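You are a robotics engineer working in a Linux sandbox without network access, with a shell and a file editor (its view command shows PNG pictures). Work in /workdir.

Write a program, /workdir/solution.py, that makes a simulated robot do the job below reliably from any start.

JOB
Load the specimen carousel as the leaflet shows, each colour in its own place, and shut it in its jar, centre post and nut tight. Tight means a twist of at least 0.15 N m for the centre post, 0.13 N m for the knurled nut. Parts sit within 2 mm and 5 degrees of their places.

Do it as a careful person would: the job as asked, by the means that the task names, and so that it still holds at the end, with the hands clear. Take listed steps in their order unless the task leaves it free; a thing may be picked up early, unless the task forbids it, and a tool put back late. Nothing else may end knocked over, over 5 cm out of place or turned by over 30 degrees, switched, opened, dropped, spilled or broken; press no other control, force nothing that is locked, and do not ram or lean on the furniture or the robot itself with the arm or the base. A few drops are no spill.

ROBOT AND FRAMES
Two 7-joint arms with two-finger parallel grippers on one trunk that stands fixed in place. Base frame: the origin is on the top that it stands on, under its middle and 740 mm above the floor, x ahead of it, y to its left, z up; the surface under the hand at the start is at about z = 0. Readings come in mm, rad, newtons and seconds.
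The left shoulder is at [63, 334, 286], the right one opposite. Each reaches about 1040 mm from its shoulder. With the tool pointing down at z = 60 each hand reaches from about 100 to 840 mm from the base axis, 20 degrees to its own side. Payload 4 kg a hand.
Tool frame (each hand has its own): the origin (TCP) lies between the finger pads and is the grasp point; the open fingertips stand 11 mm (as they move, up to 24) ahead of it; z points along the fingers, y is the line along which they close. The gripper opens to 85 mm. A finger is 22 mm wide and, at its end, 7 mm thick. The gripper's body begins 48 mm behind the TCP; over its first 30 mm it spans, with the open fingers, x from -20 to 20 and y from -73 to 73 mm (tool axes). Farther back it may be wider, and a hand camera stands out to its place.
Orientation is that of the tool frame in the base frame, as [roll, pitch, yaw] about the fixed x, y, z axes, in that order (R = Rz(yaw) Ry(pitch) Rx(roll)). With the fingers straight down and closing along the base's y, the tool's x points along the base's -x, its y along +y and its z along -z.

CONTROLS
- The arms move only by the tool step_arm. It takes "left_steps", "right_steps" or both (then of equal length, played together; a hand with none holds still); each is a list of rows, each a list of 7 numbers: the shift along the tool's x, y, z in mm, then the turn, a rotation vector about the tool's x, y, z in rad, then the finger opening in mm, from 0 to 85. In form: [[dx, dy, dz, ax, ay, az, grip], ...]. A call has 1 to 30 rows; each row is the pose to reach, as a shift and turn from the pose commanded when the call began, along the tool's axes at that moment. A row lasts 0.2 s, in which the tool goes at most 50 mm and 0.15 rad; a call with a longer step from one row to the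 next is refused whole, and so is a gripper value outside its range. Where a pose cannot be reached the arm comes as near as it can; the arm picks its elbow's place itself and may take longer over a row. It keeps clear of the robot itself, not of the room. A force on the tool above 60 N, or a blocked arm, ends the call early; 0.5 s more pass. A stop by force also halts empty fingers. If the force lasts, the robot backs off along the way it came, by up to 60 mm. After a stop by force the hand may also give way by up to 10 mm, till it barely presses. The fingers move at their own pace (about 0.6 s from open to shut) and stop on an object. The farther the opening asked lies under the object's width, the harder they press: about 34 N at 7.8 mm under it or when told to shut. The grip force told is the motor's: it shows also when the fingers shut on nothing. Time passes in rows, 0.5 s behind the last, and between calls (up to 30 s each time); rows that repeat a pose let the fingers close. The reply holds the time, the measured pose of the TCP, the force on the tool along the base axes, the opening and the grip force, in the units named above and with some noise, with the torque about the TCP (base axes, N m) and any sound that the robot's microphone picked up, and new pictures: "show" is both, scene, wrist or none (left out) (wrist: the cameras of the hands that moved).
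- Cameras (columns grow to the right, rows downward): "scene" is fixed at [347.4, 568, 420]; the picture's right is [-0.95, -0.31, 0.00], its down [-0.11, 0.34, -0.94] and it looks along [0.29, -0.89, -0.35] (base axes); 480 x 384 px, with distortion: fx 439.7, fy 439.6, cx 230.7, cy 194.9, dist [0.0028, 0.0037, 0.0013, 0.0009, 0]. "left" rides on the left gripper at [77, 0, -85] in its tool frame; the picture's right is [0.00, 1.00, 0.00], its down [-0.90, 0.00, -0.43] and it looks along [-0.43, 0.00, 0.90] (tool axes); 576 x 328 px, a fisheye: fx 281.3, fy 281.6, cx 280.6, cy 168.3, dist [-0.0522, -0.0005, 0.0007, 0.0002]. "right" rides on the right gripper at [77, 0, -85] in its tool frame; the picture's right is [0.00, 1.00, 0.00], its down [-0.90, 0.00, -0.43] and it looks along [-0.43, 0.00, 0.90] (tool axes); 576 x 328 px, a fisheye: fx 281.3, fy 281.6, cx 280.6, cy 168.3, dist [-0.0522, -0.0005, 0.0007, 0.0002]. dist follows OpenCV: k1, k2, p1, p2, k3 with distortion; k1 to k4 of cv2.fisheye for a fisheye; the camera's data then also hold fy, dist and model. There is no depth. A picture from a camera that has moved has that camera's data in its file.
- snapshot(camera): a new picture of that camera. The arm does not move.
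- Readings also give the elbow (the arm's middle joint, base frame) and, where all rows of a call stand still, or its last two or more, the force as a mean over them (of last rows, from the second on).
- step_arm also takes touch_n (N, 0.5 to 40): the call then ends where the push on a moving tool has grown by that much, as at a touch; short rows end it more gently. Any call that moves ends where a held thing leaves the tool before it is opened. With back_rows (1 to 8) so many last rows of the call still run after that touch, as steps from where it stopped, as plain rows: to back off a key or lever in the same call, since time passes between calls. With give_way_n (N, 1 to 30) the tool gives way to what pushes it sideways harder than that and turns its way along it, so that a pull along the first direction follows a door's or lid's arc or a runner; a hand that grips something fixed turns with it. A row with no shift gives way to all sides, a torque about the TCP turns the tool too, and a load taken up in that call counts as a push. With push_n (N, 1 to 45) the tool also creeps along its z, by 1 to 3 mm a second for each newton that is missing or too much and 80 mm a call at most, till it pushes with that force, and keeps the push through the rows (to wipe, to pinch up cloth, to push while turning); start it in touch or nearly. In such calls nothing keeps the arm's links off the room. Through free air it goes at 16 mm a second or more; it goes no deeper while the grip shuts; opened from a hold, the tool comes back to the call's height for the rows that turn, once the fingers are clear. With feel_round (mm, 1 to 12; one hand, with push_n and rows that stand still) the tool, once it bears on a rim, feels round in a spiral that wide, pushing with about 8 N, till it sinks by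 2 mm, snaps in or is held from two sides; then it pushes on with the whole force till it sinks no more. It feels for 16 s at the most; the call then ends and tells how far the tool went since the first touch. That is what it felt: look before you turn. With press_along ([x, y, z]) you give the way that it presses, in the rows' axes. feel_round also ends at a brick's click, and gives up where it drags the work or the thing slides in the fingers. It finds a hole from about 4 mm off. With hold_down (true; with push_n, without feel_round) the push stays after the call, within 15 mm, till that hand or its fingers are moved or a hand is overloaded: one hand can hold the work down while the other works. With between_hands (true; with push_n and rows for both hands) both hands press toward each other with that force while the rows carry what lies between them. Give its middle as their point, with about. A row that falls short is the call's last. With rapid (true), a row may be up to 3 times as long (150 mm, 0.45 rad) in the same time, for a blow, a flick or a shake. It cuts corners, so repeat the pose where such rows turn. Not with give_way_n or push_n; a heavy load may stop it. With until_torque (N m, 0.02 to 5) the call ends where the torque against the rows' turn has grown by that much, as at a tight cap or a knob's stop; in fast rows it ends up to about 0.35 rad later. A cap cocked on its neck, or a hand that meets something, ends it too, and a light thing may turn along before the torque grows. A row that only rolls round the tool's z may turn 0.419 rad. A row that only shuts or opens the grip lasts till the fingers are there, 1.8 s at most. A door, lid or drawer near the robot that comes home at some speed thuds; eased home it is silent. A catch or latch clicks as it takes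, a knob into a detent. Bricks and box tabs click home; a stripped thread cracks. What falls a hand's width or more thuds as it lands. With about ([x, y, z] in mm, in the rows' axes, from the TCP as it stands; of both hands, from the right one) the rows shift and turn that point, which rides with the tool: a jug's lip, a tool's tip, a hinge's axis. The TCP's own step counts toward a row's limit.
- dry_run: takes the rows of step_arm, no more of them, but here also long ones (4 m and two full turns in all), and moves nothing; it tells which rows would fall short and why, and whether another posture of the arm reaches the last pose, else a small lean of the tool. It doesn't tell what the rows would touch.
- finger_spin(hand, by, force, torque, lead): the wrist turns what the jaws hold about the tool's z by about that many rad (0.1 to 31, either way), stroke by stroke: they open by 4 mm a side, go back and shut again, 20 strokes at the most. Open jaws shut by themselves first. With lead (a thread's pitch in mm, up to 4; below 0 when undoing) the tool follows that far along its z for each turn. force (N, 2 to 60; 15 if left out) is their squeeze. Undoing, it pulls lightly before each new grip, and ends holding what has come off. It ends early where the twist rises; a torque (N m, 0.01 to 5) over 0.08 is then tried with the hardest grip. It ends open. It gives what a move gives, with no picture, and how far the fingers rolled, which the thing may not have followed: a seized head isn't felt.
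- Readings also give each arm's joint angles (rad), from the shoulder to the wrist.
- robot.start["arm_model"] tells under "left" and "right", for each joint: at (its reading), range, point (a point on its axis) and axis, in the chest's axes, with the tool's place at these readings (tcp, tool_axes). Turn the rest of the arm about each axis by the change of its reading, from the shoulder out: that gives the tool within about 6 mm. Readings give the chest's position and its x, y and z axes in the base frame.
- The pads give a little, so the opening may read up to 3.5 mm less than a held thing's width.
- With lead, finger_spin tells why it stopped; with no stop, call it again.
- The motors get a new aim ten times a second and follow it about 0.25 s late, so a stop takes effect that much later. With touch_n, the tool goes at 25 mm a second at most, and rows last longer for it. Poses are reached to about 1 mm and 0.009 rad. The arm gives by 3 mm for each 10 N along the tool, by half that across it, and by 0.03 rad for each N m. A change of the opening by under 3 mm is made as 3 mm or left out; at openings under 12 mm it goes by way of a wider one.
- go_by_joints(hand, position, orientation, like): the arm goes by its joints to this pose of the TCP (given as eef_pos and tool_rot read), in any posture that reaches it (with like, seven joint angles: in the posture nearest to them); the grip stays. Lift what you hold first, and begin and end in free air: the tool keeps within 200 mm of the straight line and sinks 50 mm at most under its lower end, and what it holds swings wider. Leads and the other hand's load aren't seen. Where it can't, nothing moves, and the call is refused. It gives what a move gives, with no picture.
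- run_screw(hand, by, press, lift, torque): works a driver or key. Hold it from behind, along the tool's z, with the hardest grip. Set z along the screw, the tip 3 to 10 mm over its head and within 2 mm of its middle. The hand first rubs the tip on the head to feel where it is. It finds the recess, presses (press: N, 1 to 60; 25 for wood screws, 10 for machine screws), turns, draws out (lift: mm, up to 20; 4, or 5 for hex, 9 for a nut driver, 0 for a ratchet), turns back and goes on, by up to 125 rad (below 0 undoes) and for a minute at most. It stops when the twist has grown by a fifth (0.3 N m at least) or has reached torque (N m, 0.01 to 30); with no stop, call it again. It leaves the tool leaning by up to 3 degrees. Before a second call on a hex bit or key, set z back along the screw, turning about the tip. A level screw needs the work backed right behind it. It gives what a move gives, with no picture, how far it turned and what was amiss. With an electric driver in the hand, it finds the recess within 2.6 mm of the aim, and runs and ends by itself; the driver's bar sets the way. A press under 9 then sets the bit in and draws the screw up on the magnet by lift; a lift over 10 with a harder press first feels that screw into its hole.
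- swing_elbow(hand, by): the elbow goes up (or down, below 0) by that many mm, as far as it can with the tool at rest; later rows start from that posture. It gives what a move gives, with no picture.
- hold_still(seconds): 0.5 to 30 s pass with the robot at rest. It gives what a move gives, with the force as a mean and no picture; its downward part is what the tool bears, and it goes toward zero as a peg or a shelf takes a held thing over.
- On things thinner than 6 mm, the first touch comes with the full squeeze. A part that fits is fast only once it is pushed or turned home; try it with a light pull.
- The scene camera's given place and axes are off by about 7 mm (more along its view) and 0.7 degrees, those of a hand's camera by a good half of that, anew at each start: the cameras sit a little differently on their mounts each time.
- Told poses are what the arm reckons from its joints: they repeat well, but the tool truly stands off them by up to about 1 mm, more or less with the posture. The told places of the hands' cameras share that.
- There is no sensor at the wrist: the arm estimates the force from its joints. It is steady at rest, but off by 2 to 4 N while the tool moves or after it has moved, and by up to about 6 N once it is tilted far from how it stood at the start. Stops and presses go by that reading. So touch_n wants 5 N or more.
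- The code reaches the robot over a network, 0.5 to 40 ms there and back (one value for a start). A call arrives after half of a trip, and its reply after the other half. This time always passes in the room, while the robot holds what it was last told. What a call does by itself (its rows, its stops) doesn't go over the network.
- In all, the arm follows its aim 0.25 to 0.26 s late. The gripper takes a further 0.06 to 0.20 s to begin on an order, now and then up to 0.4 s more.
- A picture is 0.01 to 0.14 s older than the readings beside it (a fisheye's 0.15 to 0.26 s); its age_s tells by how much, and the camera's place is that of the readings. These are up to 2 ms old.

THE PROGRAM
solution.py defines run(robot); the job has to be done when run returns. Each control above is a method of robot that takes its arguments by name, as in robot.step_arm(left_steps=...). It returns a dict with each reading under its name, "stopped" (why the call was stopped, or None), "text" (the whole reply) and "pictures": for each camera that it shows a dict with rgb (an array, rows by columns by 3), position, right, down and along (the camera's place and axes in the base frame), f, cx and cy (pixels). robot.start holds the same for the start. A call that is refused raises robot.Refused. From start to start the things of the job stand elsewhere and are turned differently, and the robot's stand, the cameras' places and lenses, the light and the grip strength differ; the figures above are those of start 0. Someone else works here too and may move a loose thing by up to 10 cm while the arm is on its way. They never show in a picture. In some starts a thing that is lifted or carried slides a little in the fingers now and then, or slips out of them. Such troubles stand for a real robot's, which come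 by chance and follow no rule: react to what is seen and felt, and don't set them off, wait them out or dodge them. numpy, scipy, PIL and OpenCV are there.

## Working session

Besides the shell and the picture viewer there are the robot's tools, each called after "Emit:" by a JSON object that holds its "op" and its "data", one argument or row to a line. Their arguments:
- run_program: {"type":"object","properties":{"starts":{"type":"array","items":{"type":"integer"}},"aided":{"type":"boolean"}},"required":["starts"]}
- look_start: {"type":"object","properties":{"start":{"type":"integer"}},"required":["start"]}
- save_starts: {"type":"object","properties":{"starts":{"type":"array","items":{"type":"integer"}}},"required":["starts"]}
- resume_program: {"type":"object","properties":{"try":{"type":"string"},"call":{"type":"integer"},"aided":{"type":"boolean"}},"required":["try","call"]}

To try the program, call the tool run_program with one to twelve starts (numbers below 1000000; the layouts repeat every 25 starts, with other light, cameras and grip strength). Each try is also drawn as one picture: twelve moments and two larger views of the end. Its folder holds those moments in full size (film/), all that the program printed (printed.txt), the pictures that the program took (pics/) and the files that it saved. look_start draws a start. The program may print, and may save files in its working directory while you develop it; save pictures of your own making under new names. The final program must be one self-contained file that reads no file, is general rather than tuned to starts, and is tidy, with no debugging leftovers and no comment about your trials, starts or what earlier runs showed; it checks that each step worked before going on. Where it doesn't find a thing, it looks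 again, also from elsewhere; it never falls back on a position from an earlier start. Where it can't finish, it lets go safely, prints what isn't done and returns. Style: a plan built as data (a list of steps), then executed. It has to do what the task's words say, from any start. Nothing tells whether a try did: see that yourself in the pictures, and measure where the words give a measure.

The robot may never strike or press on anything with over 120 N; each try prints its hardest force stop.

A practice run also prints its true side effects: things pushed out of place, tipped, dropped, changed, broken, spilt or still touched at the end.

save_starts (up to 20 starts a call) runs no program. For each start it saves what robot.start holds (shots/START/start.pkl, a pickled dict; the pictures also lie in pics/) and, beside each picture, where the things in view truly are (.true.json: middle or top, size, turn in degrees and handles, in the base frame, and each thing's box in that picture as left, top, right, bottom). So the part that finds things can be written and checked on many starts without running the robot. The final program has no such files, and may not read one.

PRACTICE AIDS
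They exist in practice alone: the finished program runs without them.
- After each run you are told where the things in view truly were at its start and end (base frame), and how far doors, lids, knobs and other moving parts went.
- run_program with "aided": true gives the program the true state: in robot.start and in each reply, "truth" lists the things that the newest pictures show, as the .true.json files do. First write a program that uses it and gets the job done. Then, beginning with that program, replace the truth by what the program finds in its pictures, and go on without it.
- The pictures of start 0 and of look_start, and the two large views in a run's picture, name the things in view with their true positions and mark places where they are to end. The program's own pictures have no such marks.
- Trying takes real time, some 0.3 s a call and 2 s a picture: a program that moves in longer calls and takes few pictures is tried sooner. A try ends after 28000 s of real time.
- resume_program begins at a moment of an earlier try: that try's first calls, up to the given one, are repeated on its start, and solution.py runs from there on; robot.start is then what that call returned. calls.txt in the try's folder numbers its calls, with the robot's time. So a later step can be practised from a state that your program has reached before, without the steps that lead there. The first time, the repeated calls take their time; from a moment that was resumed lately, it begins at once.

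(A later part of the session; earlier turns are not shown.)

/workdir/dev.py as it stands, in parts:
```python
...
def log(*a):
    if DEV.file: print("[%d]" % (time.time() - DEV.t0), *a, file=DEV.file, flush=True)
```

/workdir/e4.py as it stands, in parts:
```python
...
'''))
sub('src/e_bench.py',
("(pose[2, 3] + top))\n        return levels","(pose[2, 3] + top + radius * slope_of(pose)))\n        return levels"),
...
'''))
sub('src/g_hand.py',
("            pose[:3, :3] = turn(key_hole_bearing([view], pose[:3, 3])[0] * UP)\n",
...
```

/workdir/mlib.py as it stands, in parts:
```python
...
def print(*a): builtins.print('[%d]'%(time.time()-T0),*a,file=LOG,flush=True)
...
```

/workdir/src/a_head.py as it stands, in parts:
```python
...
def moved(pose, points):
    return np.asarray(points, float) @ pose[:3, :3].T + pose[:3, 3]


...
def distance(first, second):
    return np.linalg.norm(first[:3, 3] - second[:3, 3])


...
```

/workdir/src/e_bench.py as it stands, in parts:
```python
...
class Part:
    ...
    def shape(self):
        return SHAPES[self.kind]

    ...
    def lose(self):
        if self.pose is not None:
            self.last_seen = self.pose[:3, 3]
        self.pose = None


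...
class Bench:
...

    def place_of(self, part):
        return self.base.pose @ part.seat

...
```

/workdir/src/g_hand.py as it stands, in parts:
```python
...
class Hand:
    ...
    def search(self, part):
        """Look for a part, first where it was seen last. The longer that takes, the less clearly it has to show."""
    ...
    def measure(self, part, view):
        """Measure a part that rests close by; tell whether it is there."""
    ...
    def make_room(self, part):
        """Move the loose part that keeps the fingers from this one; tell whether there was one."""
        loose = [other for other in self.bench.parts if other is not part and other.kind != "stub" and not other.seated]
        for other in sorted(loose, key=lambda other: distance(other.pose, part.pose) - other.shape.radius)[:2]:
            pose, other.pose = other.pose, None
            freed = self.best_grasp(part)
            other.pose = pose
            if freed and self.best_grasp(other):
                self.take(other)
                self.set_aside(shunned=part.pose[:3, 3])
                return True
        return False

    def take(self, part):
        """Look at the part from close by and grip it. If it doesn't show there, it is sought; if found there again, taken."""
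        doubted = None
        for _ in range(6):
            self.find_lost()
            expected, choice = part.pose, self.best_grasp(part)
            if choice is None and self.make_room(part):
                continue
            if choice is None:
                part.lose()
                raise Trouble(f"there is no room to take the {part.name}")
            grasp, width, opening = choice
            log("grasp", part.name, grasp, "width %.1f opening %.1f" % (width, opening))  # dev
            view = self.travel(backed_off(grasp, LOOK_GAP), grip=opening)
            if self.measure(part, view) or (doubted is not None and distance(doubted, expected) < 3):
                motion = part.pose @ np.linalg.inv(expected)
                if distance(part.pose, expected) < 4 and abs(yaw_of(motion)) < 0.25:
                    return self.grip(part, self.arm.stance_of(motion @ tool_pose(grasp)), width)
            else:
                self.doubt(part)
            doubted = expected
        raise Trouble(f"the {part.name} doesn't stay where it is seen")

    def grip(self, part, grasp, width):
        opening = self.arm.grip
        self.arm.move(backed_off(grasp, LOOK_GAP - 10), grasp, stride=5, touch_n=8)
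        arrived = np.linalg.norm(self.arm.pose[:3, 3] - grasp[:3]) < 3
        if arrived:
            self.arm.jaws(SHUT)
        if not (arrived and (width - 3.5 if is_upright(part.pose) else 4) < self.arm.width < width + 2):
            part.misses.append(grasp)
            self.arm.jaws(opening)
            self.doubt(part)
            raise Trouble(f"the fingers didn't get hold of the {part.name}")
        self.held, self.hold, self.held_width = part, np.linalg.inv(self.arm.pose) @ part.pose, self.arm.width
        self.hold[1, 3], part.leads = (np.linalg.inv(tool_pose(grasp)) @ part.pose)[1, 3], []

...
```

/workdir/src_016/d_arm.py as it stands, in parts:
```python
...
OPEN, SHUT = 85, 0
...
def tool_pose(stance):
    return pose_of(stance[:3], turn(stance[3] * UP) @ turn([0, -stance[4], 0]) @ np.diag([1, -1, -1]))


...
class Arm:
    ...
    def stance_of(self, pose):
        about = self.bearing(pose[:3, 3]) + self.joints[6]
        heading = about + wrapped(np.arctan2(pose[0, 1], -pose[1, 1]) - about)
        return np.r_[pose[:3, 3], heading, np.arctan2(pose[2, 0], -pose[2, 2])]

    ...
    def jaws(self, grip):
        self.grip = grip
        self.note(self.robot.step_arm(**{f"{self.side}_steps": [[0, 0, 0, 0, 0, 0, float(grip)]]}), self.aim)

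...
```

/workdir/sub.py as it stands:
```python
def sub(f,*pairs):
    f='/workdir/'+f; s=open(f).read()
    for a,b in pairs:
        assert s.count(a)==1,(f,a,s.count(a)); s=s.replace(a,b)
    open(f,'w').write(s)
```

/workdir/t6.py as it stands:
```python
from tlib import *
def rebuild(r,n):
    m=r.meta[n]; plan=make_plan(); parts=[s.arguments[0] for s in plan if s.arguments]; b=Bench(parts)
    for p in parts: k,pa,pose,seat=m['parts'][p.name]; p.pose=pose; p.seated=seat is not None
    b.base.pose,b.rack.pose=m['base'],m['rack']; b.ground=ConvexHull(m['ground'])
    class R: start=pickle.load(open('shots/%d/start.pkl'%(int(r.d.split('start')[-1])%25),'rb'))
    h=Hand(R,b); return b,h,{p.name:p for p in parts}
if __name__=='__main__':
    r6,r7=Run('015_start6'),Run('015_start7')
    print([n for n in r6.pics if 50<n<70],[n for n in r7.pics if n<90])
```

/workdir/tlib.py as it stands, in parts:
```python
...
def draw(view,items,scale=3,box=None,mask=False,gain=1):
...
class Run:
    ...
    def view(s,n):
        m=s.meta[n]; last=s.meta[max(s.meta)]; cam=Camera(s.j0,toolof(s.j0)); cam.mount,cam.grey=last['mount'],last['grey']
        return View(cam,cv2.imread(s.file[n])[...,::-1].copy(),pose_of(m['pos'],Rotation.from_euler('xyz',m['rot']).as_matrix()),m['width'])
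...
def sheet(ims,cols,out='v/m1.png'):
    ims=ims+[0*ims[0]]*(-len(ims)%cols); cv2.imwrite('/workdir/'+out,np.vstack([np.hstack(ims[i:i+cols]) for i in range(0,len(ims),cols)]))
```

```bash
cd /workdir && grep -E "#4[234] |#5[012] |#5[89] |#6[01] |spot.*(collar|mount|post)|grasp red m" runs/016_start502/log.txt | cut -c1-330; cat > t17.py <<'E'
from t6 import *
r=Run('016_start502'); ims=[]
for n in (42,46,48,50):
    b,h,P=rebuild(r,n); v=r.view(n); it=[(p.shape,p.pose) for p in P.values() if p.pose is not None and p.kind in('collar','mount') and not p.seated]
    ims.append(draw(v,it,1.4))
sheet(ims,2)
E
python3 t17.py
```

```text
[157] spot black mount's collar 0.88 [ 754. -228.    0.]
[157] spot red mount's collar 0.86 [ 750. -317.    0.]
[157] spot green mount's collar 0.70 [ 895. -504.    0.]
[158] spot centre post 0.87 [ 694. -293.    0.]
[162] spot black mount 0.90 [ 927. -389.    0.]
[162] spot red mount 0.87 [ 783. -397.    0.]
[162] spot green mount 0.84 [ 828. -424.    0.]
[1496] grasp red mount [ 782.55 -397.47   26.15    0.26    0.05] width 25.0 opening 37.0
[1510]   #42 step[11] {'show': 'wrist'} t=241.1 p=[780.4, -398.4, 70.2] rot=[3.14, -0.05, 0.26] F=[-0.5, -1.4, -0.2] Tz=0.26 w=37.2/0 q=[-0.1   1.24  0.03  0.48 -0.04  1.38  0.38] 
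[1519]   #43 step[9] {'touch_n': 8} t=243.4 p=[783.5, -398.2, 32.8] rot=[3.141, -0.054, 0.262] F=[-2.5, -1.2, 7.1] Tz=0.07 w=37.6/1 q=[-0.1   1.28  0.03  0.49 -0.05  1.32  0.38] 
[1523]   #44 step[1] {} t=244.2 p=[783.5, -398.3, 32.8] rot=[-3.14, -0.054, 0.262] F=[-2.4, -1.2, 7.3] Tz=0.06 w=37.6/1 q=[-0.1   1.28  0.03  0.49 -0.05  1.32  0.38] 
[1580] grasp red mount [ 781.56 -397.26   26.62    0.61    0.1 ] width 25.0 opening 37.0
[1590]   #50 step[9] {'show': 'wrist'} t=260.9 p=[777.4, -399.7, 70.6] rot=[-3.138, -0.108, 0.612] F=[-1.3, -0.1, -0.5] Tz=-0.09 w=37.2/0 q=[-0.13  1.18 -0.01  0.6  -0.07  1.28  0.76] 
[1597]   #51 step[9] {'touch_n': 8} t=263.2 p=[783.4, -396.8, 32.8] rot=[3.138, -0.105, 0.614] F=[-0.9, -0.6, 6.5] Tz=0.26 w=37.6/0 q=[-0.12  1.24 -0.    0.59 -0.07  1.23  0.76] 
[1599]   #52 step[1] {} t=263.9 p=[783.4, -396.8, 32.8] rot=[3.138, -0.105, 0.614] F=[-0.8, -0.5, 6.8] Tz=0.26 w=37.6/1 q=[-0.12  1.24 -0.    0.59 -0.07  1.23  0.76] 
[1642] grasp red mount [ 781.95 -396.52   26.62   -1.13    0.1 ] width 25.0 opening 37.0
[1655]   #58 step[12] {'show': 'wrist'} t=281.9 p=[779.0, -392.4, 71.2] rot=[3.14, -0.105, -1.135] F=[0.1, -0.8, -0.4] Tz=0.03 w=37.2/0 q=[ 0.06  1.24  0.52  0.52 -0.41  1.39 -0.96] 
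[1664]   #59 step[10] {'touch_n': 8} t=284.4 p=[782.7, -397.1, 26.2] rot=[3.14, -0.105, -1.133] F=[-0.1, -0.3, -0.5] Tz=0.18 w=37.2/0 q=[ 0.06  1.3   0.51  0.52 -0.41  1.32 -0.96] 
[1667]   #60 step[1] {} t=285.6 p=[782.7, -397.1, 26.5] rot=[3.14, -0.105, -1.133] F=[0.0, -0.3, -0.1] Tz=0.17 w=24.8/42 q=[ 0.06  1.3   0.51  0.52 -0.41  1.32 -0.96] 
[1677]   #61 step[6] {'show': 'wrist'} t=287.4 p=[735.6, -386.3, 48.6] rot=[3.139, -0.103, -0.777] F=[-1.1, -0.2, 0.2] Tz=0.09 w=24.8/42 q=[ 0.13  1.09  0.47  0.95 -0.39  1.1  -0.52] 
[1700] grasp red mount [ 737.8  -386.6    32.6     0.62    0.  ] width 25.0 opening 37.0
[1935] grasp red mount's collar [ 749.68 -317.24   25.22    0.03    0.  ] width 30.0 opening 42.0
[1986] grasp red mount's collar [ 766.52 -362.04   25.22   -0.04    0.  ] width 30.0 opening 42.0
```

View /workdir/v/m1.png

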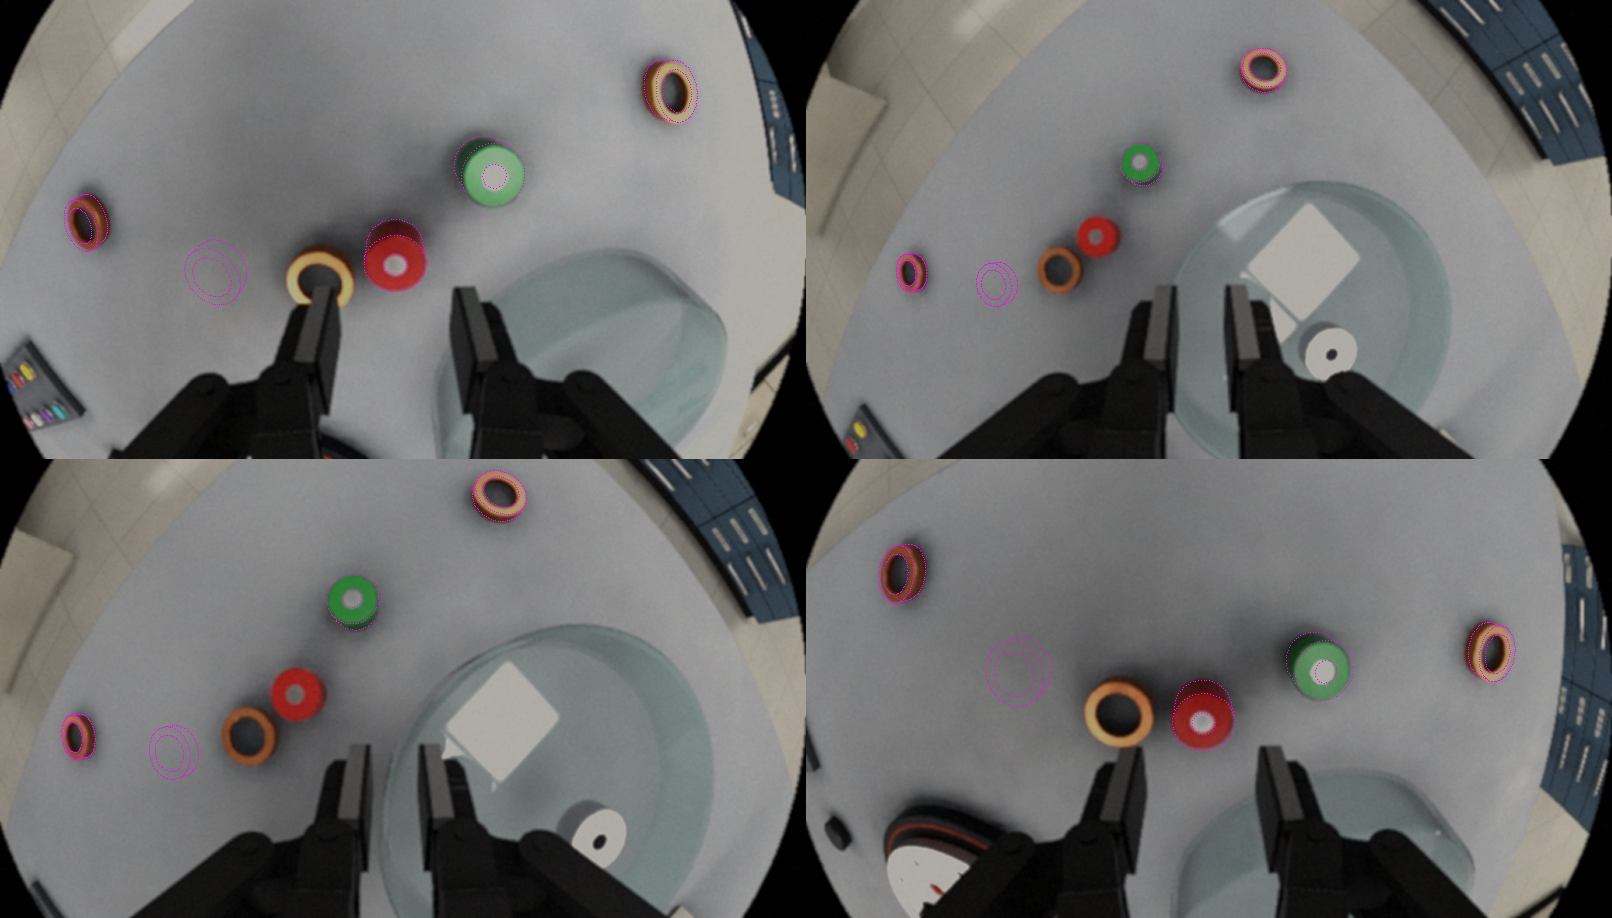

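```bash
cd /workdir && python3 - <<'E'
from sub import sub
sub('src/e_bench.py',
('''    def place_of(self, part):
''','''    def loose_by(self, part):
        """The loose parts that stand near this one, the nearest first."""
        def gap(other):
            return distance(other.pose, part.pose) - other.shape.radius

        loose = [other for other in self.parts if other is not part and other.kind != "stub" and not other.seated]
        return sorted((other for other in loose if gap(other) < 130), key=gap)

    def place_of(self, part):
'''))
sub('src/g_hand.py',
('''        loose = [other for other in self.bench.parts if other is not part and other.kind != "stub" and not other.seated]
        for other in sorted(loose, key=lambda other: distance(other.pose, part.pose) - other.shape.radius)[:2]:
''','''        for other in self.bench.loose_by(part)[:2]:
'''),
('''self.arm.stance_of(motion @ tool_pose(grasp)), width)''','''self.arm.stance_of(motion @ tool_pose(grasp)), width, view)'''),
('''    def grip(self, part, grasp, width):
        opening = self.arm.grip
''','''    def grip(self, part, grasp, width, view):
        """Go down to the grasp and shut the fingers. If something is in their way, a neighbour may have been moved."""
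        opening = self.arm.grip
'''),
('''        if arrived:
            self.arm.jaws(SHUT)
''','''        if arrived:
            self.arm.jaws(SHUT)
        for other in () if arrived else self.bench.loose_by(part):
            if not self.measure(other, view):
                other.lose()
'''))
E
n=$(grep -n "doesn't show in its place" runs/016_start508/log.txt | head -1 | cut -d: -f1); sed -n "$((n-26)),$((n+2))p" runs/016_start508/log.txt | cut -c1-520; grep -h -A3 "feel_round" runs/016_start5*/log.txt | grep -v "^--" | grep -E "feel_round" | sed -E 's/q=\[[^]]*\]//' | cut -c1-330 | head -24
```

```text
[1495]   #33 step[12] {'show': 'wrist'} t=236.6 p=[753.8, -397.9, 47.1] rot=[3.14, -0.89, -0.796] F=[0.0, 0.8, -0.4] Tz=-0.19 w=25.0/26 q=[ 0.66  1.2   0.86  1.54  0.21  0.18 -1.42] 
[1507]   #34 step[10] {'touch_n': 9} t=239.5 p=[754.9, -398.5, 24.9] rot=[-3.134, -0.894, -0.801] F=[1.1, 1.5, 0.9] Tz=-0.12 w=25.0/26 q=[ 0.66  1.25  0.87  1.53  0.18  0.15 -1.44] stopped in row 10 (right hand): the force on the tool changed by as much as was asked; the commanded pose now lies on the row's line, as far along as the tool got
[1507] lower black mount [ 1.17 -0.21 -0.12] comp [-0.05 -0.29]
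[1509]   #35 step[1] {} t=240.4 p=[753.8, -398.5, 24.8] rot=[3.138, -0.888, -0.794] F=[1.6, 1.0, 0.1] Tz=-0.05 w=33.6/0 q=[ 0.66  1.25  0.86  1.53  0.19  0.16 -1.44] 
[1516]   #36 step[4] {'show': 'wrist'} t=241.7 p=[754.0, -398.1, 69.5] rot=[3.14, -0.888, -0.794] F=[0.1, -0.4, 1.0] Tz=0.03 w=33.6/0 q=[ 0.66  1.15  0.86  1.54  0.21  0.21 -1.38] 
[1516] grasp black mount [ 761.49 -405.08   32.6    -0.97    0.  ] width 25.0 opening 37.0
[1523]   #37 step[10] {'show': 'wrist'} t=244.4 p=[761.5, -404.8, 77.4] rot=[3.141, -0.004, -0.968] F=[-0.1, 0.6, 0.0] Tz=0.08 w=37.8/0 q=[-0.08  1.21  0.14  0.51 -0.13  1.42 -0.82] 
[1524] measure black mount shift [-0.94 -0.26  0.  ] share 0.92 paint 1.00
[1529]   #38 step[9] {'touch_n': 8} t=246.8 p=[760.3, -405.2, 32.3] rot=[3.141, -0.004, -0.968] F=[0.2, -0.3, -0.4] Tz=-0.02 w=37.8/0 q=[-0.07  1.25  0.14  0.58 -0.13  1.32 -0.82] 
[1534]   #39 step[1] {} t=247.9 p=[760.5, -405.3, 33.2] rot=[-3.137, 0.002, -0.969] F=[0.5, -0.2, 0.6] Tz=-0.07 w=25.0/26 q=[-0.08  1.25  0.14  0.57 -0.14  1.32 -0.81] 
[1552]   #40 step[18] {'show': 'wrist'} t=252.2 p=[542.7, -341.2, 80.4] rot=[3.136, 0.003, -0.892] F=[0.4, -0.2, -0.3] Tz=-0.06 w=25.0/26 q=[ 0.05  0.68  0.12  1.69 -0.1   0.79 -0.78] 
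[1552] hold black mount [ 0.13  0.   33.2 ] shift [-0.5  -0.24 -0.  ] 0.90 free [-0.43 -0.21 -0.23] [ 0.   -0.47  0.  ] 0.93
[1552] carousel [ 550.47 -375.52    0.47] 42.3 shift [ 0.27 -0.64  0.11] share 0.98
[1552] hole None
[1565]   #41 step[10] {'touch_n': 9} t=254.7 p=[543.1, -341.9, 60.9] rot=[-3.14, -0.002, -0.883] F=[-1.2, -0.4, -0.3] Tz=0.00 w=25.0/26 q=[ 0.04  0.71  0.11  1.71 -0.11  0.73 -0.76] stopped in row 9 (right hand): the force on the tool changed by as much as was asked; the commanded pose now lies on the row's line, as far along as the tool got
[1565] lower black mount [-0.21  0.9   3.23] comp [ 0.13 -0.32]
[1672]   #42 step[5] {'push_n': 10, 'feel_round': 4} t=272.1 p=[541.7, -342.7, 56.3] rot=[-3.115, -0.007, -0.838] F=[12.8, 8.4, 5.3] Tz=-0.04 w=25.0/26 q=[ 0.02  0.7   0.09  1.74 -0.11  0.68 -0.7 ] the right tool went since the first touch: [-1.3, -0.6, 0.2]
[1677]   #43 step[1] {} t=272.8 p=[538.9, -343.7, 56.1] rot=[-3.141, -0.005, -0.841] F=[10.0, 6.8, -0.9] Tz=-0.04 w=25.0/26 q=[ 0.04  0.71  0.1   1.73 -0.1   0.71 -0.72] 
[1677] felt [-4.41 -0.9  -1.57]
[1684]   #44 step[1] {} t=274.3 p=[539.0, -343.8, 56.0] rot=[-3.141, -0.005, -0.841] F=[1.0, 0.1, -0.4] Tz=-0.05 w=33.6/0 q=[ 0.04  0.71  0.1   1.73 -0.1   0.71 -0.72] 
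[1688]   #45 step[4] {'show': 'wrist'} t=275.6 p=[533.5, -347.8, 98.8] rot=[3.119, 0.005, -0.849] F=[-0.3, 0.4, -1.1] Tz=-0.07 w=33.6/0 q=[ 0.05  0.64  0.13  1.69 -0.08  0.84 -0.74] 
[1688] left black mount [-3.05 -2.05  0.  ] share 0.67
[1699]   #46 step[11] {'show': 'wrist'} t=278.4 p=[516.8, -369.7, 173.3] rot=[3.141, -0.447, 0.005] F=[1.8, 0.5, 0.2] Tz=0.09 w=85.1/0 q=[-0.32  0.3  -0.23  2.13  0.07  0.27  0.06] 
[1707]   #47 step[5] {'show': 'wrist'} t=280.7 p=[515.0, -436.2, 153.0] rot=[3.141, -0.447, 0.005] F=[0.9, 0.5, 0.9] Tz=0.04 w=15.4/0 q=[-0.6   0.38 -0.36  2.12  0.01  0.24  0.3 ] 
[1713]   #48 step[7] {'show': 'wrist'} t=282.7 p=[514.8, -306.3, 153.1] rot=[-3.142, -0.447, 0.003] F=[1.2, 0.2, -0.7] Tz=-0.05 w=15.4/0 q=[ 0.09  0.32  0.03  2.18  0.08  0.19 -0.14] 
[1713] carousel [ 547.72 -376.59    0.87] 43.0 shift [ 0.08 -0.16  0.87] share 0.86
[1713] TROUBLE the black mount doesn't show in its place
[1713] === STEP put the black mount in its place
[1715]   #49 step[2] {} t=283.6 p=[514.6, -305.3, 182.7] rot=[-3.14, -0.447, 0.003] F=[1.3, 1.6, 0.1] Tz=-0.03 w=15.4/0 q=[ 0.08  0.26  0.02  2.13  0.08  0.3  -0.13] 
[2084]   #67 step[5] {'push_n': 10, 'feel_round': 4} t=363.6 p=[518.7, -366.7, 55.7] rot=[-3.136, -0.028, 0.517] F=[0.2, -3.6, 8.3] Tz=-0.17 w=24.8/26  the right tool went since the first touch: [-1.2, -0.8, -0.1]
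[3303]   #196 step[5] {'push_n': 10, 'feel_round': 4} t=679.2 p=[540.0, -339.7, 115.0] rot=[3.135, 0.01, -0.01] F=[-0.8, -1.7, 2.5] Tz=0.00 w=31.5/25  the right tool went since the first touch: [-0.4, -0.3, -4.0] stopped in row 5 (right hand): it sank and bears again, or is held from two sides; the commanded pose is now the meas
[3122]   #204 step[5] {'push_n': 10, 'feel_round': 4} t=639.0 p=[555.2, -357.0, 115.3] rot=[-3.14, -0.016, -0.042] F=[0.4, -0.5, 0.0] Tz=0.23 w=31.6/42  the right tool went since the first touch: [-1.2, -0.3, -4.0] stopped in row 5 (right hand): it sank and bears again, or is held from two sides; the commanded pose is now the me
[1736]   #45 step[5] {'push_n': 10, 'feel_round': 4} t=286.3 p=[546.8, -303.0, 55.0] rot=[-3.138, -0.002, -0.808] F=[-0.9, 0.0, 0.2] Tz=0.19 w=24.8/33  the right tool went since the first touch: [-0.2, -0.2, -5.3] stopped in row 5 (right hand): it sank and bears again, or is held from two sides; the commanded pose is now the mea
[2561]   #131 step[5] {'push_n': 10, 'feel_round': 4} t=453.2 p=[490.9, -416.8, 54.3] rot=[3.136, -0.002, 0.691] F=[-1.6, -3.0, 8.2] Tz=-0.07 w=17.7/24  the right tool went since the first touch: [0.6, -1.5, -1.0]
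[3129]   #184 step[5] {'push_n': 10, 'feel_round': 4} t=589.1 p=[539.6, -368.3, 115.0] rot=[3.136, 0.012, -0.077] F=[1.0, -1.0, -2.3] Tz=-0.11 w=32.0/24  the right tool went since the first touch: [-0.3, 0.6, -3.8] stopped in row 5 (right hand): it sank and bears again, or is held from two sides; the commanded pose is now the me
[2432]   #146 step[5] {'push_n': 10, 'feel_round': 4} t=471.3 p=[531.3, -373.0, 55.4] rot=[3.141, -0.023, 0.623] F=[0.0, -0.8, 1.0] Tz=-0.13 w=17.5/24  the right tool went since the first touch: [-0.9, -0.9, -0.1] stopped in row 5 (right hand): it sank and bears again, or is held from two sides; the commanded pose is now the mea
[3210]   #246 step[5] {'push_n': 10, 'feel_round': 4} t=688.8 p=[578.8, -324.8, 115.4] rot=[3.133, 0.005, 0.012] F=[0.9, -1.7, 1.3] Tz=0.02 w=31.9/24  the right tool went since the first touch: [-0.7, -0.2, -4.0] stopped in row 5 (right hand): it sank and bears again, or is held from two sides; the commanded pose is now the meas
[2335]   #140 step[5] {'push_n': 10, 'feel_round': 4} t=458.6 p=[465.8, -378.0, 56.4] rot=[3.14, -0.003, 0.594] F=[-1.9, 0.5, 1.9] Tz=-0.16 w=18.0/45  the right tool went since the first touch: [-0.7, -0.1, -6.4] stopped in row 5 (right hand): it sank and bears again, or is held from two sides; the commanded pose is now the meas
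[2999]   #209 step[5] {'push_n': 10, 'feel_round': 4} t=635.2 p=[517.7, -333.7, 115.4] rot=[-3.136, -0.011, -0.005] F=[-1.2, -0.8, -0.2] Tz=0.06 w=31.6/45  the right tool went since the first touch: [-1.0, -0.3, -3.6] stopped in row 5 (right hand): it sank and bears again, or is held from two sides; the commanded pose is now the
[644]   #24 step[5] {'push_n': 10, 'feel_round': 4} t=99.3 p=[549.7, -375.2, 76.8] rot=[-3.131, 0.002, -0.107] F=[-4.0, 10.1, 8.9] Tz=0.10 w=19.5/26  the right tool went since the first touch: [0.2, -0.3, -1.1]
[1672]   #42 step[5] {'push_n': 10, 'feel_round': 4} t=272.1 p=[541.7, -342.7, 56.3] rot=[-3.115, -0.007, -0.838] F=[12.8, 8.4, 5.3] Tz=-0.04 w=25.0/26  the right tool went since the first touch: [-1.3, -0.6, 0.2]
[1956]   #73 step[5] {'push_n': 10, 'feel_round': 4} t=346.1 p=[522.1, -401.1, 55.6] rot=[3.14, -0.023, 0.403] F=[0.7, 1.0, 0.5] Tz=0.14 w=25.0/26  the right tool went since the first touch: [-1.2, -0.7, 0.2] stopped in row 5 (right hand): it sank and bears again, or is held from two sides; the commanded pose is now the measured
[2651]   #130 step[5] {'push_n': 10, 'feel_round': 4} t=487.2 p=[518.2, -316.3, 54.7] rot=[-3.136, 0.007, -0.656] F=[-2.8, 8.2, 6.1] Tz=0.01 w=17.6/25  the right tool went since the first touch: [0.4, -0.6, -0.4]
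[3676]   #241 step[5] {'push_n': 10, 'feel_round': 4} t=795.4 p=[547.1, -376.2, 115.2] rot=[3.136, 0.016, -0.087] F=[-1.0, 1.5, 1.1] Tz=-0.10 w=32.0/25  the right tool went since the first touch: [-0.9, 0.9, -4.5] stopped in row 5 (right hand): it sank and bears again, or is held from two sides; the commanded pose is now the mea
[3118]   #200 step[5] {'push_n': 10, 'feel_round': 4} t=617.0 p=[537.6, -330.4, 115.0] rot=[-3.136, 0.007, 0.01] F=[-3.7, 6.4, 5.6] Tz=0.13 w=31.9/27  the right tool went since the first touch: [-0.1, 0.1, -4.0]
[1847]   #48 step[5] {'push_n': 10, 'feel_round': 4} t=309.4 p=[622.2, -357.0, 55.3] rot=[-3.138, -0.005, -0.036] F=[-2.2, -1.2, 1.8] Tz=0.04 w=24.9/24  the right tool went since the first touch: [-0.6, -0.1, -5.4] stopped in row 5 (right hand): it sank and bears again, or is held from two sides; the commanded pose is now the me
[2005]   #63 step[5] {'push_n': 10, 'feel_round': 4} t=343.7 p=[564.0, -366.9, 55.5] rot=[3.126, -0.025, 0.283] F=[-1.1, 2.3, 0.1] Tz=0.19 w=24.9/25  the right tool went since the first touch: [-1.6, -0.2, 0.3] stopped in row 5 (right hand): it sank and bears again, or is held from two sides; the commanded pose is now the measur
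[3314]   #197 step[5] {'push_n': 10, 'feel_round': 4} t=684.0 p=[646.1, -380.1, 58.5] rot=[3.134, 0.014, -0.596] F=[-1.3, 1.4, 11.6] Tz=0.03 w=17.2/25  the right tool went since the first touch: [0.6, -1.1, -0.4]
[3776]   #229 step[5] {'push_n': 10, 'feel_round': 4} t=775.4 p=[590.7, -344.7, 114.9] rot=[3.133, -0.019, -0.025] F=[3.0, 1.6, 4.4] Tz=0.11 w=31.2/25  the right tool went since the first touch: [-0.3, 0.2, -0.6]
[1619]   #61 step[5] {'push_n': 10, 'feel_round': 4} t=278.6 p=[557.3, -379.0, 56.0] rot=[-3.133, -0.019, 0.283] F=[0.4, 0.3, 2.5] Tz=-0.03 w=24.4/29  the right tool went since the first touch: [-0.9, -1.0, 0.2] stopped in row 5 (right hand): it sank and bears again, or is held from two sides; the commanded pose is now the measu
```

```bash
cd /workdir && cat > t18.py <<'E'
import re,glob,numpy as np
np.set_printoptions(precision=1,suppress=True,linewidth=200)
def g(l,k): return np.array(eval(re.search(k+r'=(\[[^]]*\])',l)[1]))
for f in sorted(glob.glob('runs/01[3-6]_*/log.txt')):
    L=open(f).read().split('\n'); C=[(i,l) for i,l in enumerate(L) if re.search(r' #\d+ ',l)]
    for k,(i,l) in enumerate(C):
        if 'feel_round' not in l or k+3>=len(C): continue
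        low=L[i-1].split('] ',1)[1]; went=re.search(r'touch: (\[[^]]*\])',l); st='stopped in' in l
        nxt=[x for _,x in C[k+1:k+4]]; free=next((x for x in nxt if 'show' in x),None)
        s='%s %-44s went %-18s %s F%s'%(f[5:17].replace('_start','/'),low.split(' comp')[0][6:],went[1] if went else None,'S' if st else '-',g(l,'F'))
        if free is not None: s+=' drift %s rot %s'%((g(free,'p')-g(l,'p'))[:2],(np.degrees(g(free,'rot')-g(C[k-1][1],'rot'))+180)%360-180)
        if not st or 'nut' not in low: print(s)
E
python3 t18.py | cut -c1-190
```

```text
013/19/ black stub [ 0.34 -0.16  6.49]               went [-1.4, -1.2, -0.4] - F[-0.2 -1.5 10.7] drift [-1.   0.4] rot [0.3 0.1 1.7]
013/19/ orange stub [-0.32 -0.37  8.56]              went [-0.5, -2.2, 0.5]  - F[-0.4  3.9  8.8] drift [-0.4 -2.8] rot [-0.1  0.2  0.1]
013/24/ red mount [-0.26 -0.36  3.43]                went [-1.6, -1.3, 0.1]  - F[4.  5.8 8. ] drift [-4.6 -4.2] rot [-0.2  0.   3. ]
013/24/ green mount [0.48 0.43 5.01]                 went [-1.0, -0.9, -5.4] S F[0.1 0.7 1.9] drift [ 0.1 -0.5] rot [0.  0.  0.1]
013/413 red mount [-0.22 -0.03  3.65]                went [-1.1, 0.2, -5.2]  S F[1.8 0.9 0.7] drift [0.3 0.2] rot [-0.1 -0.3 -0.5]
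013/413 white stub [ 0.48 -0.68  5.47]               went [-0.7, 0.1, 0.0]   - F[ 0.6 -0.1 10.7] drift [-1.2 -0.4] rot [-0.1  0.   1.4]
013/413 green stub [1.34 0.46 2.77]                  went [-0.5, -0.8, -0.1] - F[7.7 5.8 5.7] drift [-4.  -5.4] rot [-0.4  0.1  0.8]
013/413 purple stub [-0.81  0.12  9.73]              went [1.1, 0.1, -0.1]   S F[1.  0.4 0.9] drift [1. 0.] rot [-0.3  1.3  0. ]
013/414 red mount [-0.17 -0.53  3.07]                went [-0.9, -0.2, -0.2] - F[-3.5  2.  12.4] drift [-1.3 -1.2] rot [ 0.3 -0.2  4.1]
013/415 green mount [-0.25 -0.16  3.52]              went [-0.8, -0.6, 0.1]  - F[ 1.1  6.9 11. ] drift [-2.7 -4.7] rot [-0.2 -0.1  1.8]
013/416 black mount [-0.09  0.45  2.9 ]              went [-2.5, -0.3, 0.3]  - F[9.4 2.1 7.1] drift [-6.1 -2.1] rot [-1.  -0.1  3.2]
013/416 green mount [0.32 0.41 3.8 ]                 went [-1.3, -0.5, 0.1]  - F[ 5.2  3.8 10.2] drift [-5.1 -2.5] rot [ 0.  -0.1  0.1]
015/11/ orange stub [-0.16 -0.39  9.92]              went [1.4, -1.3, -3.7]  - F[2.6 2.3 7.4] drift [-54.3  60.2] rot [ -0.5 -47.2 -62.3]
015/11/ orange stub [ 0.56 -0.44 11.56]              went [1.5, -0.4, -8.1]  S F[ 0.1 -0.6  1.5] drift [-0.3 -0.3] rot [-0.1  0.   0. ]
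015/11/ red stub [ 1.07 -0.52 10.29]                 went [0.2, 0.7, -6.5]   S F[ 0.5 -1.9  0. ] drift [ 1.  -0.4] rot [ 0.  -0.2  0. ]
015/5/l green mount [-0.31  0.19  3.84]              went [-0.1, -1.1, 0.0]  - F[2.5 0.9 7.1] drift [-2.9 -0.6] rot [0.3 0.1 3.1]
015/9/l black mount [0.32 0.03 3.8 ]                 went [-2.8, -0.4, 0.1]  - F[14.2 -4.   5.2] drift [-9.1  3.2] rot [-0.4 -0.2  1. ]
015/9/l green mount [-0.15  0.22  4.14]              went [0.2, -1.3, -0.2]  - F[5.2 1.8 6.4] drift [-2.4 -1.2] rot [ 0.1 -0.2  2.1]
016/501 green mount [0.06 0.09 3.98]                 went [-1.2, -0.8, -0.1] - F[ 0.2 -3.6  8.3] drift [-1.4  0.5] rot [ 0.4 -1.2  4.3]
016/503 black mount [0.01 0.28 3.54]                 went [-0.2, -0.2, -5.3] S F[-0.9  0.   0.2] drift [0.2 0.2] rot [ 0.1 -0.1 -0.1]
016/504 white stub [-0.38 -0.04  5.89]               went [0.6, -1.5, -1.0]  - F[-1.6 -3.   8.2] drift [-0.7  1.2] rot [0.4 0.1 0.2]
016/505 white stub [0.13 0.39 6.22]                  went [-0.9, -0.9, -0.1] S F[ 0.  -0.8  1. ] drift [0.5 0.5] rot [-0.  -1.3  0.3]
016/506 white stub [0.23 0.69 6.24]                  went [-0.7, -0.1, -6.4] S F[-1.9  0.5  1.9] drift [0.4 0.2] rot [-0.2 -0.1  0. ]
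016/508 centre post [-0.06  0.13  4.44]              went [0.2, -0.3, -1.1]  - F[-4.  10.1  8.9]
016/508 black mount [-0.21  0.9   3.23]              went [-1.3, -0.6, 0.2]  - F[12.8  8.4  5.3] drift [-8.2 -5.1] rot [-1.4  0.4  1.9]
016/508 green mount [-0.34 -0.46  2.81]              went [-1.2, -0.7, 0.2]  S F[0.7 1.  0.5] drift [-0.3  0. ] rot [-0.1 -1.4  1.1]
016/508 black stub [0.01 0.43 5.95]                  went [0.4, -0.6, -0.4]  - F[-2.8  8.2  6.1] drift [ 0.5 -5.4] rot [-0.4  0.  -0.5]
016/509 knurled nut [0.29 0.01 4.25]                 went [-0.1, 0.1, -4.0]  - F[-3.7  6.4  5.6]
016/510 red mount [0.41 0.17 4.1 ]                   went [-0.6, -0.1, -5.4] S F[-2.2 -1.2  1.8] drift [0.  0.1] rot [ 0.2 -0.3  0. ]
016/510 green mount [-0.52  0.03  3.27]              went [-1.6, -0.2, 0.3]  S F[-1.1  2.3  0.1] drift [-0.6  0.4] rot [-0.1 -1.2 -0.2]
016/510 pink stub [ 0.93 -0.92  2.79]                went [0.6, -1.1, -0.4]  - F[-1.3  1.4 11.6] drift [-1.3 -1. ] rot [-0.5  1.1  0.4]
016/510 knurled nut [0.02 0.37 2.8 ]                 went [-0.3, 0.2, -0.6]  - F[3.  1.6 4.4]
016/511 green mount [-0.16 -0.35  3.92]              went [-0.9, -1.0, 0.2]  S F[0.4 0.3 2.5] drift [0.4 0. ] rot [ 0.1 -1.1  1.2]
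```

```bash
cd /workdir && grep -h -B1 -A1 "push_n" runs/*/log.txt | grep -v "^--" | grep -v feel_round | grep -B1 -A1 push_n | sed -E 's/q=\[[^]]*\]//' | cut -c1-260 | head -24; grep -n "push_n\|feel_round" mock.py dev.py | cut -c1-220
```

```text
[1084] lower [-0.43 -0.02 -0.04]
[1100]   #47 step[8] {'push_n': 15} t=252.4 p=[569.8, -379.9, 94.7] rot=[-3.138, -0.066, -0.091] F=[-5.9, 0.9, 12.8] Tz=-0.01 w=28.5/38  
[1100] pressed [-0.33 -0.02 -0.04]
[1172] lower [-0.6  -0.26  0.34]
[1187]   #57 step[8] {'push_n': 15} t=271.2 p=[567.9, -380.3, 93.9] rot=[3.134, -0.003, -0.091] F=[-5.9, -0.5, 12.0] Tz=-0.21 w=28.5/38  
[1187] pressed [-0.3  -0.36  0.34]
[1265] lower [-0.03  0.42 -0.2 ]
[1284]   #67 step[8] {'push_n': 15} t=290.1 p=[569.0, -380.3, 93.7] rot=[3.138, -0.003, -0.101] F=[-5.6, 1.1, 12.8] Tz=0.06 w=28.5/38  
[1284] pressed [ 0.27  0.42 -0.3 ]
[1355] lower [ 0.29 -0.59 -0.08]
[1371]   #77 step[8] {'push_n': 15} t=309.0 p=[569.4, -380.6, 94.6] rot=[3.14, -0.004, -0.092] F=[-7.3, 0.0, 13.6] Tz=0.10 w=28.5/38  
[1371] pressed [ 0.29 -0.59 -0.08]
[1445] lower [0.46 0.44 0.07]
[1463]   #87 step[8] {'push_n': 15} t=327.4 p=[568.7, -380.5, 94.5] rot=[3.136, 0.0, -0.092] F=[-5.9, 0.0, 13.0] Tz=-0.12 w=28.5/37  
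[1463] pressed [0.46 0.44 0.07]
--
[958] lower [-0.46  0.45  0.54]
[974]   #40 step[8] {'push_n': 15} t=225.2 p=[576.6, -321.5, 96.8] rot=[3.14, -0.075, 0.026] F=[-5.5, 0.4, 12.6] Tz=-0.03 w=28.0/40  
[974] pressed [-0.36  0.45  0.44]
[1044] lower [ 0.02 -0.27  0.12]
[1058]   #50 step[8] {'push_n': 15} t=243.8 p=[574.1, -321.3, 93.9] rot=[3.14, -0.002, 0.026] F=[-3.5, 0.1, 11.0] Tz=0.04 w=28.0/40  
[1058] pressed [ 0.22 -0.27  0.12]
[1121] lower [-0.46 -0.48  0.11]
[1137]   #60 step[8] {'push_n': 15} t=262.3 p=[573.9, -321.5, 93.9] rot=[-3.136, -0.002, 0.026] F=[-4.8, -0.3, 13.7] Tz=-0.06 w=28.0/40  
```

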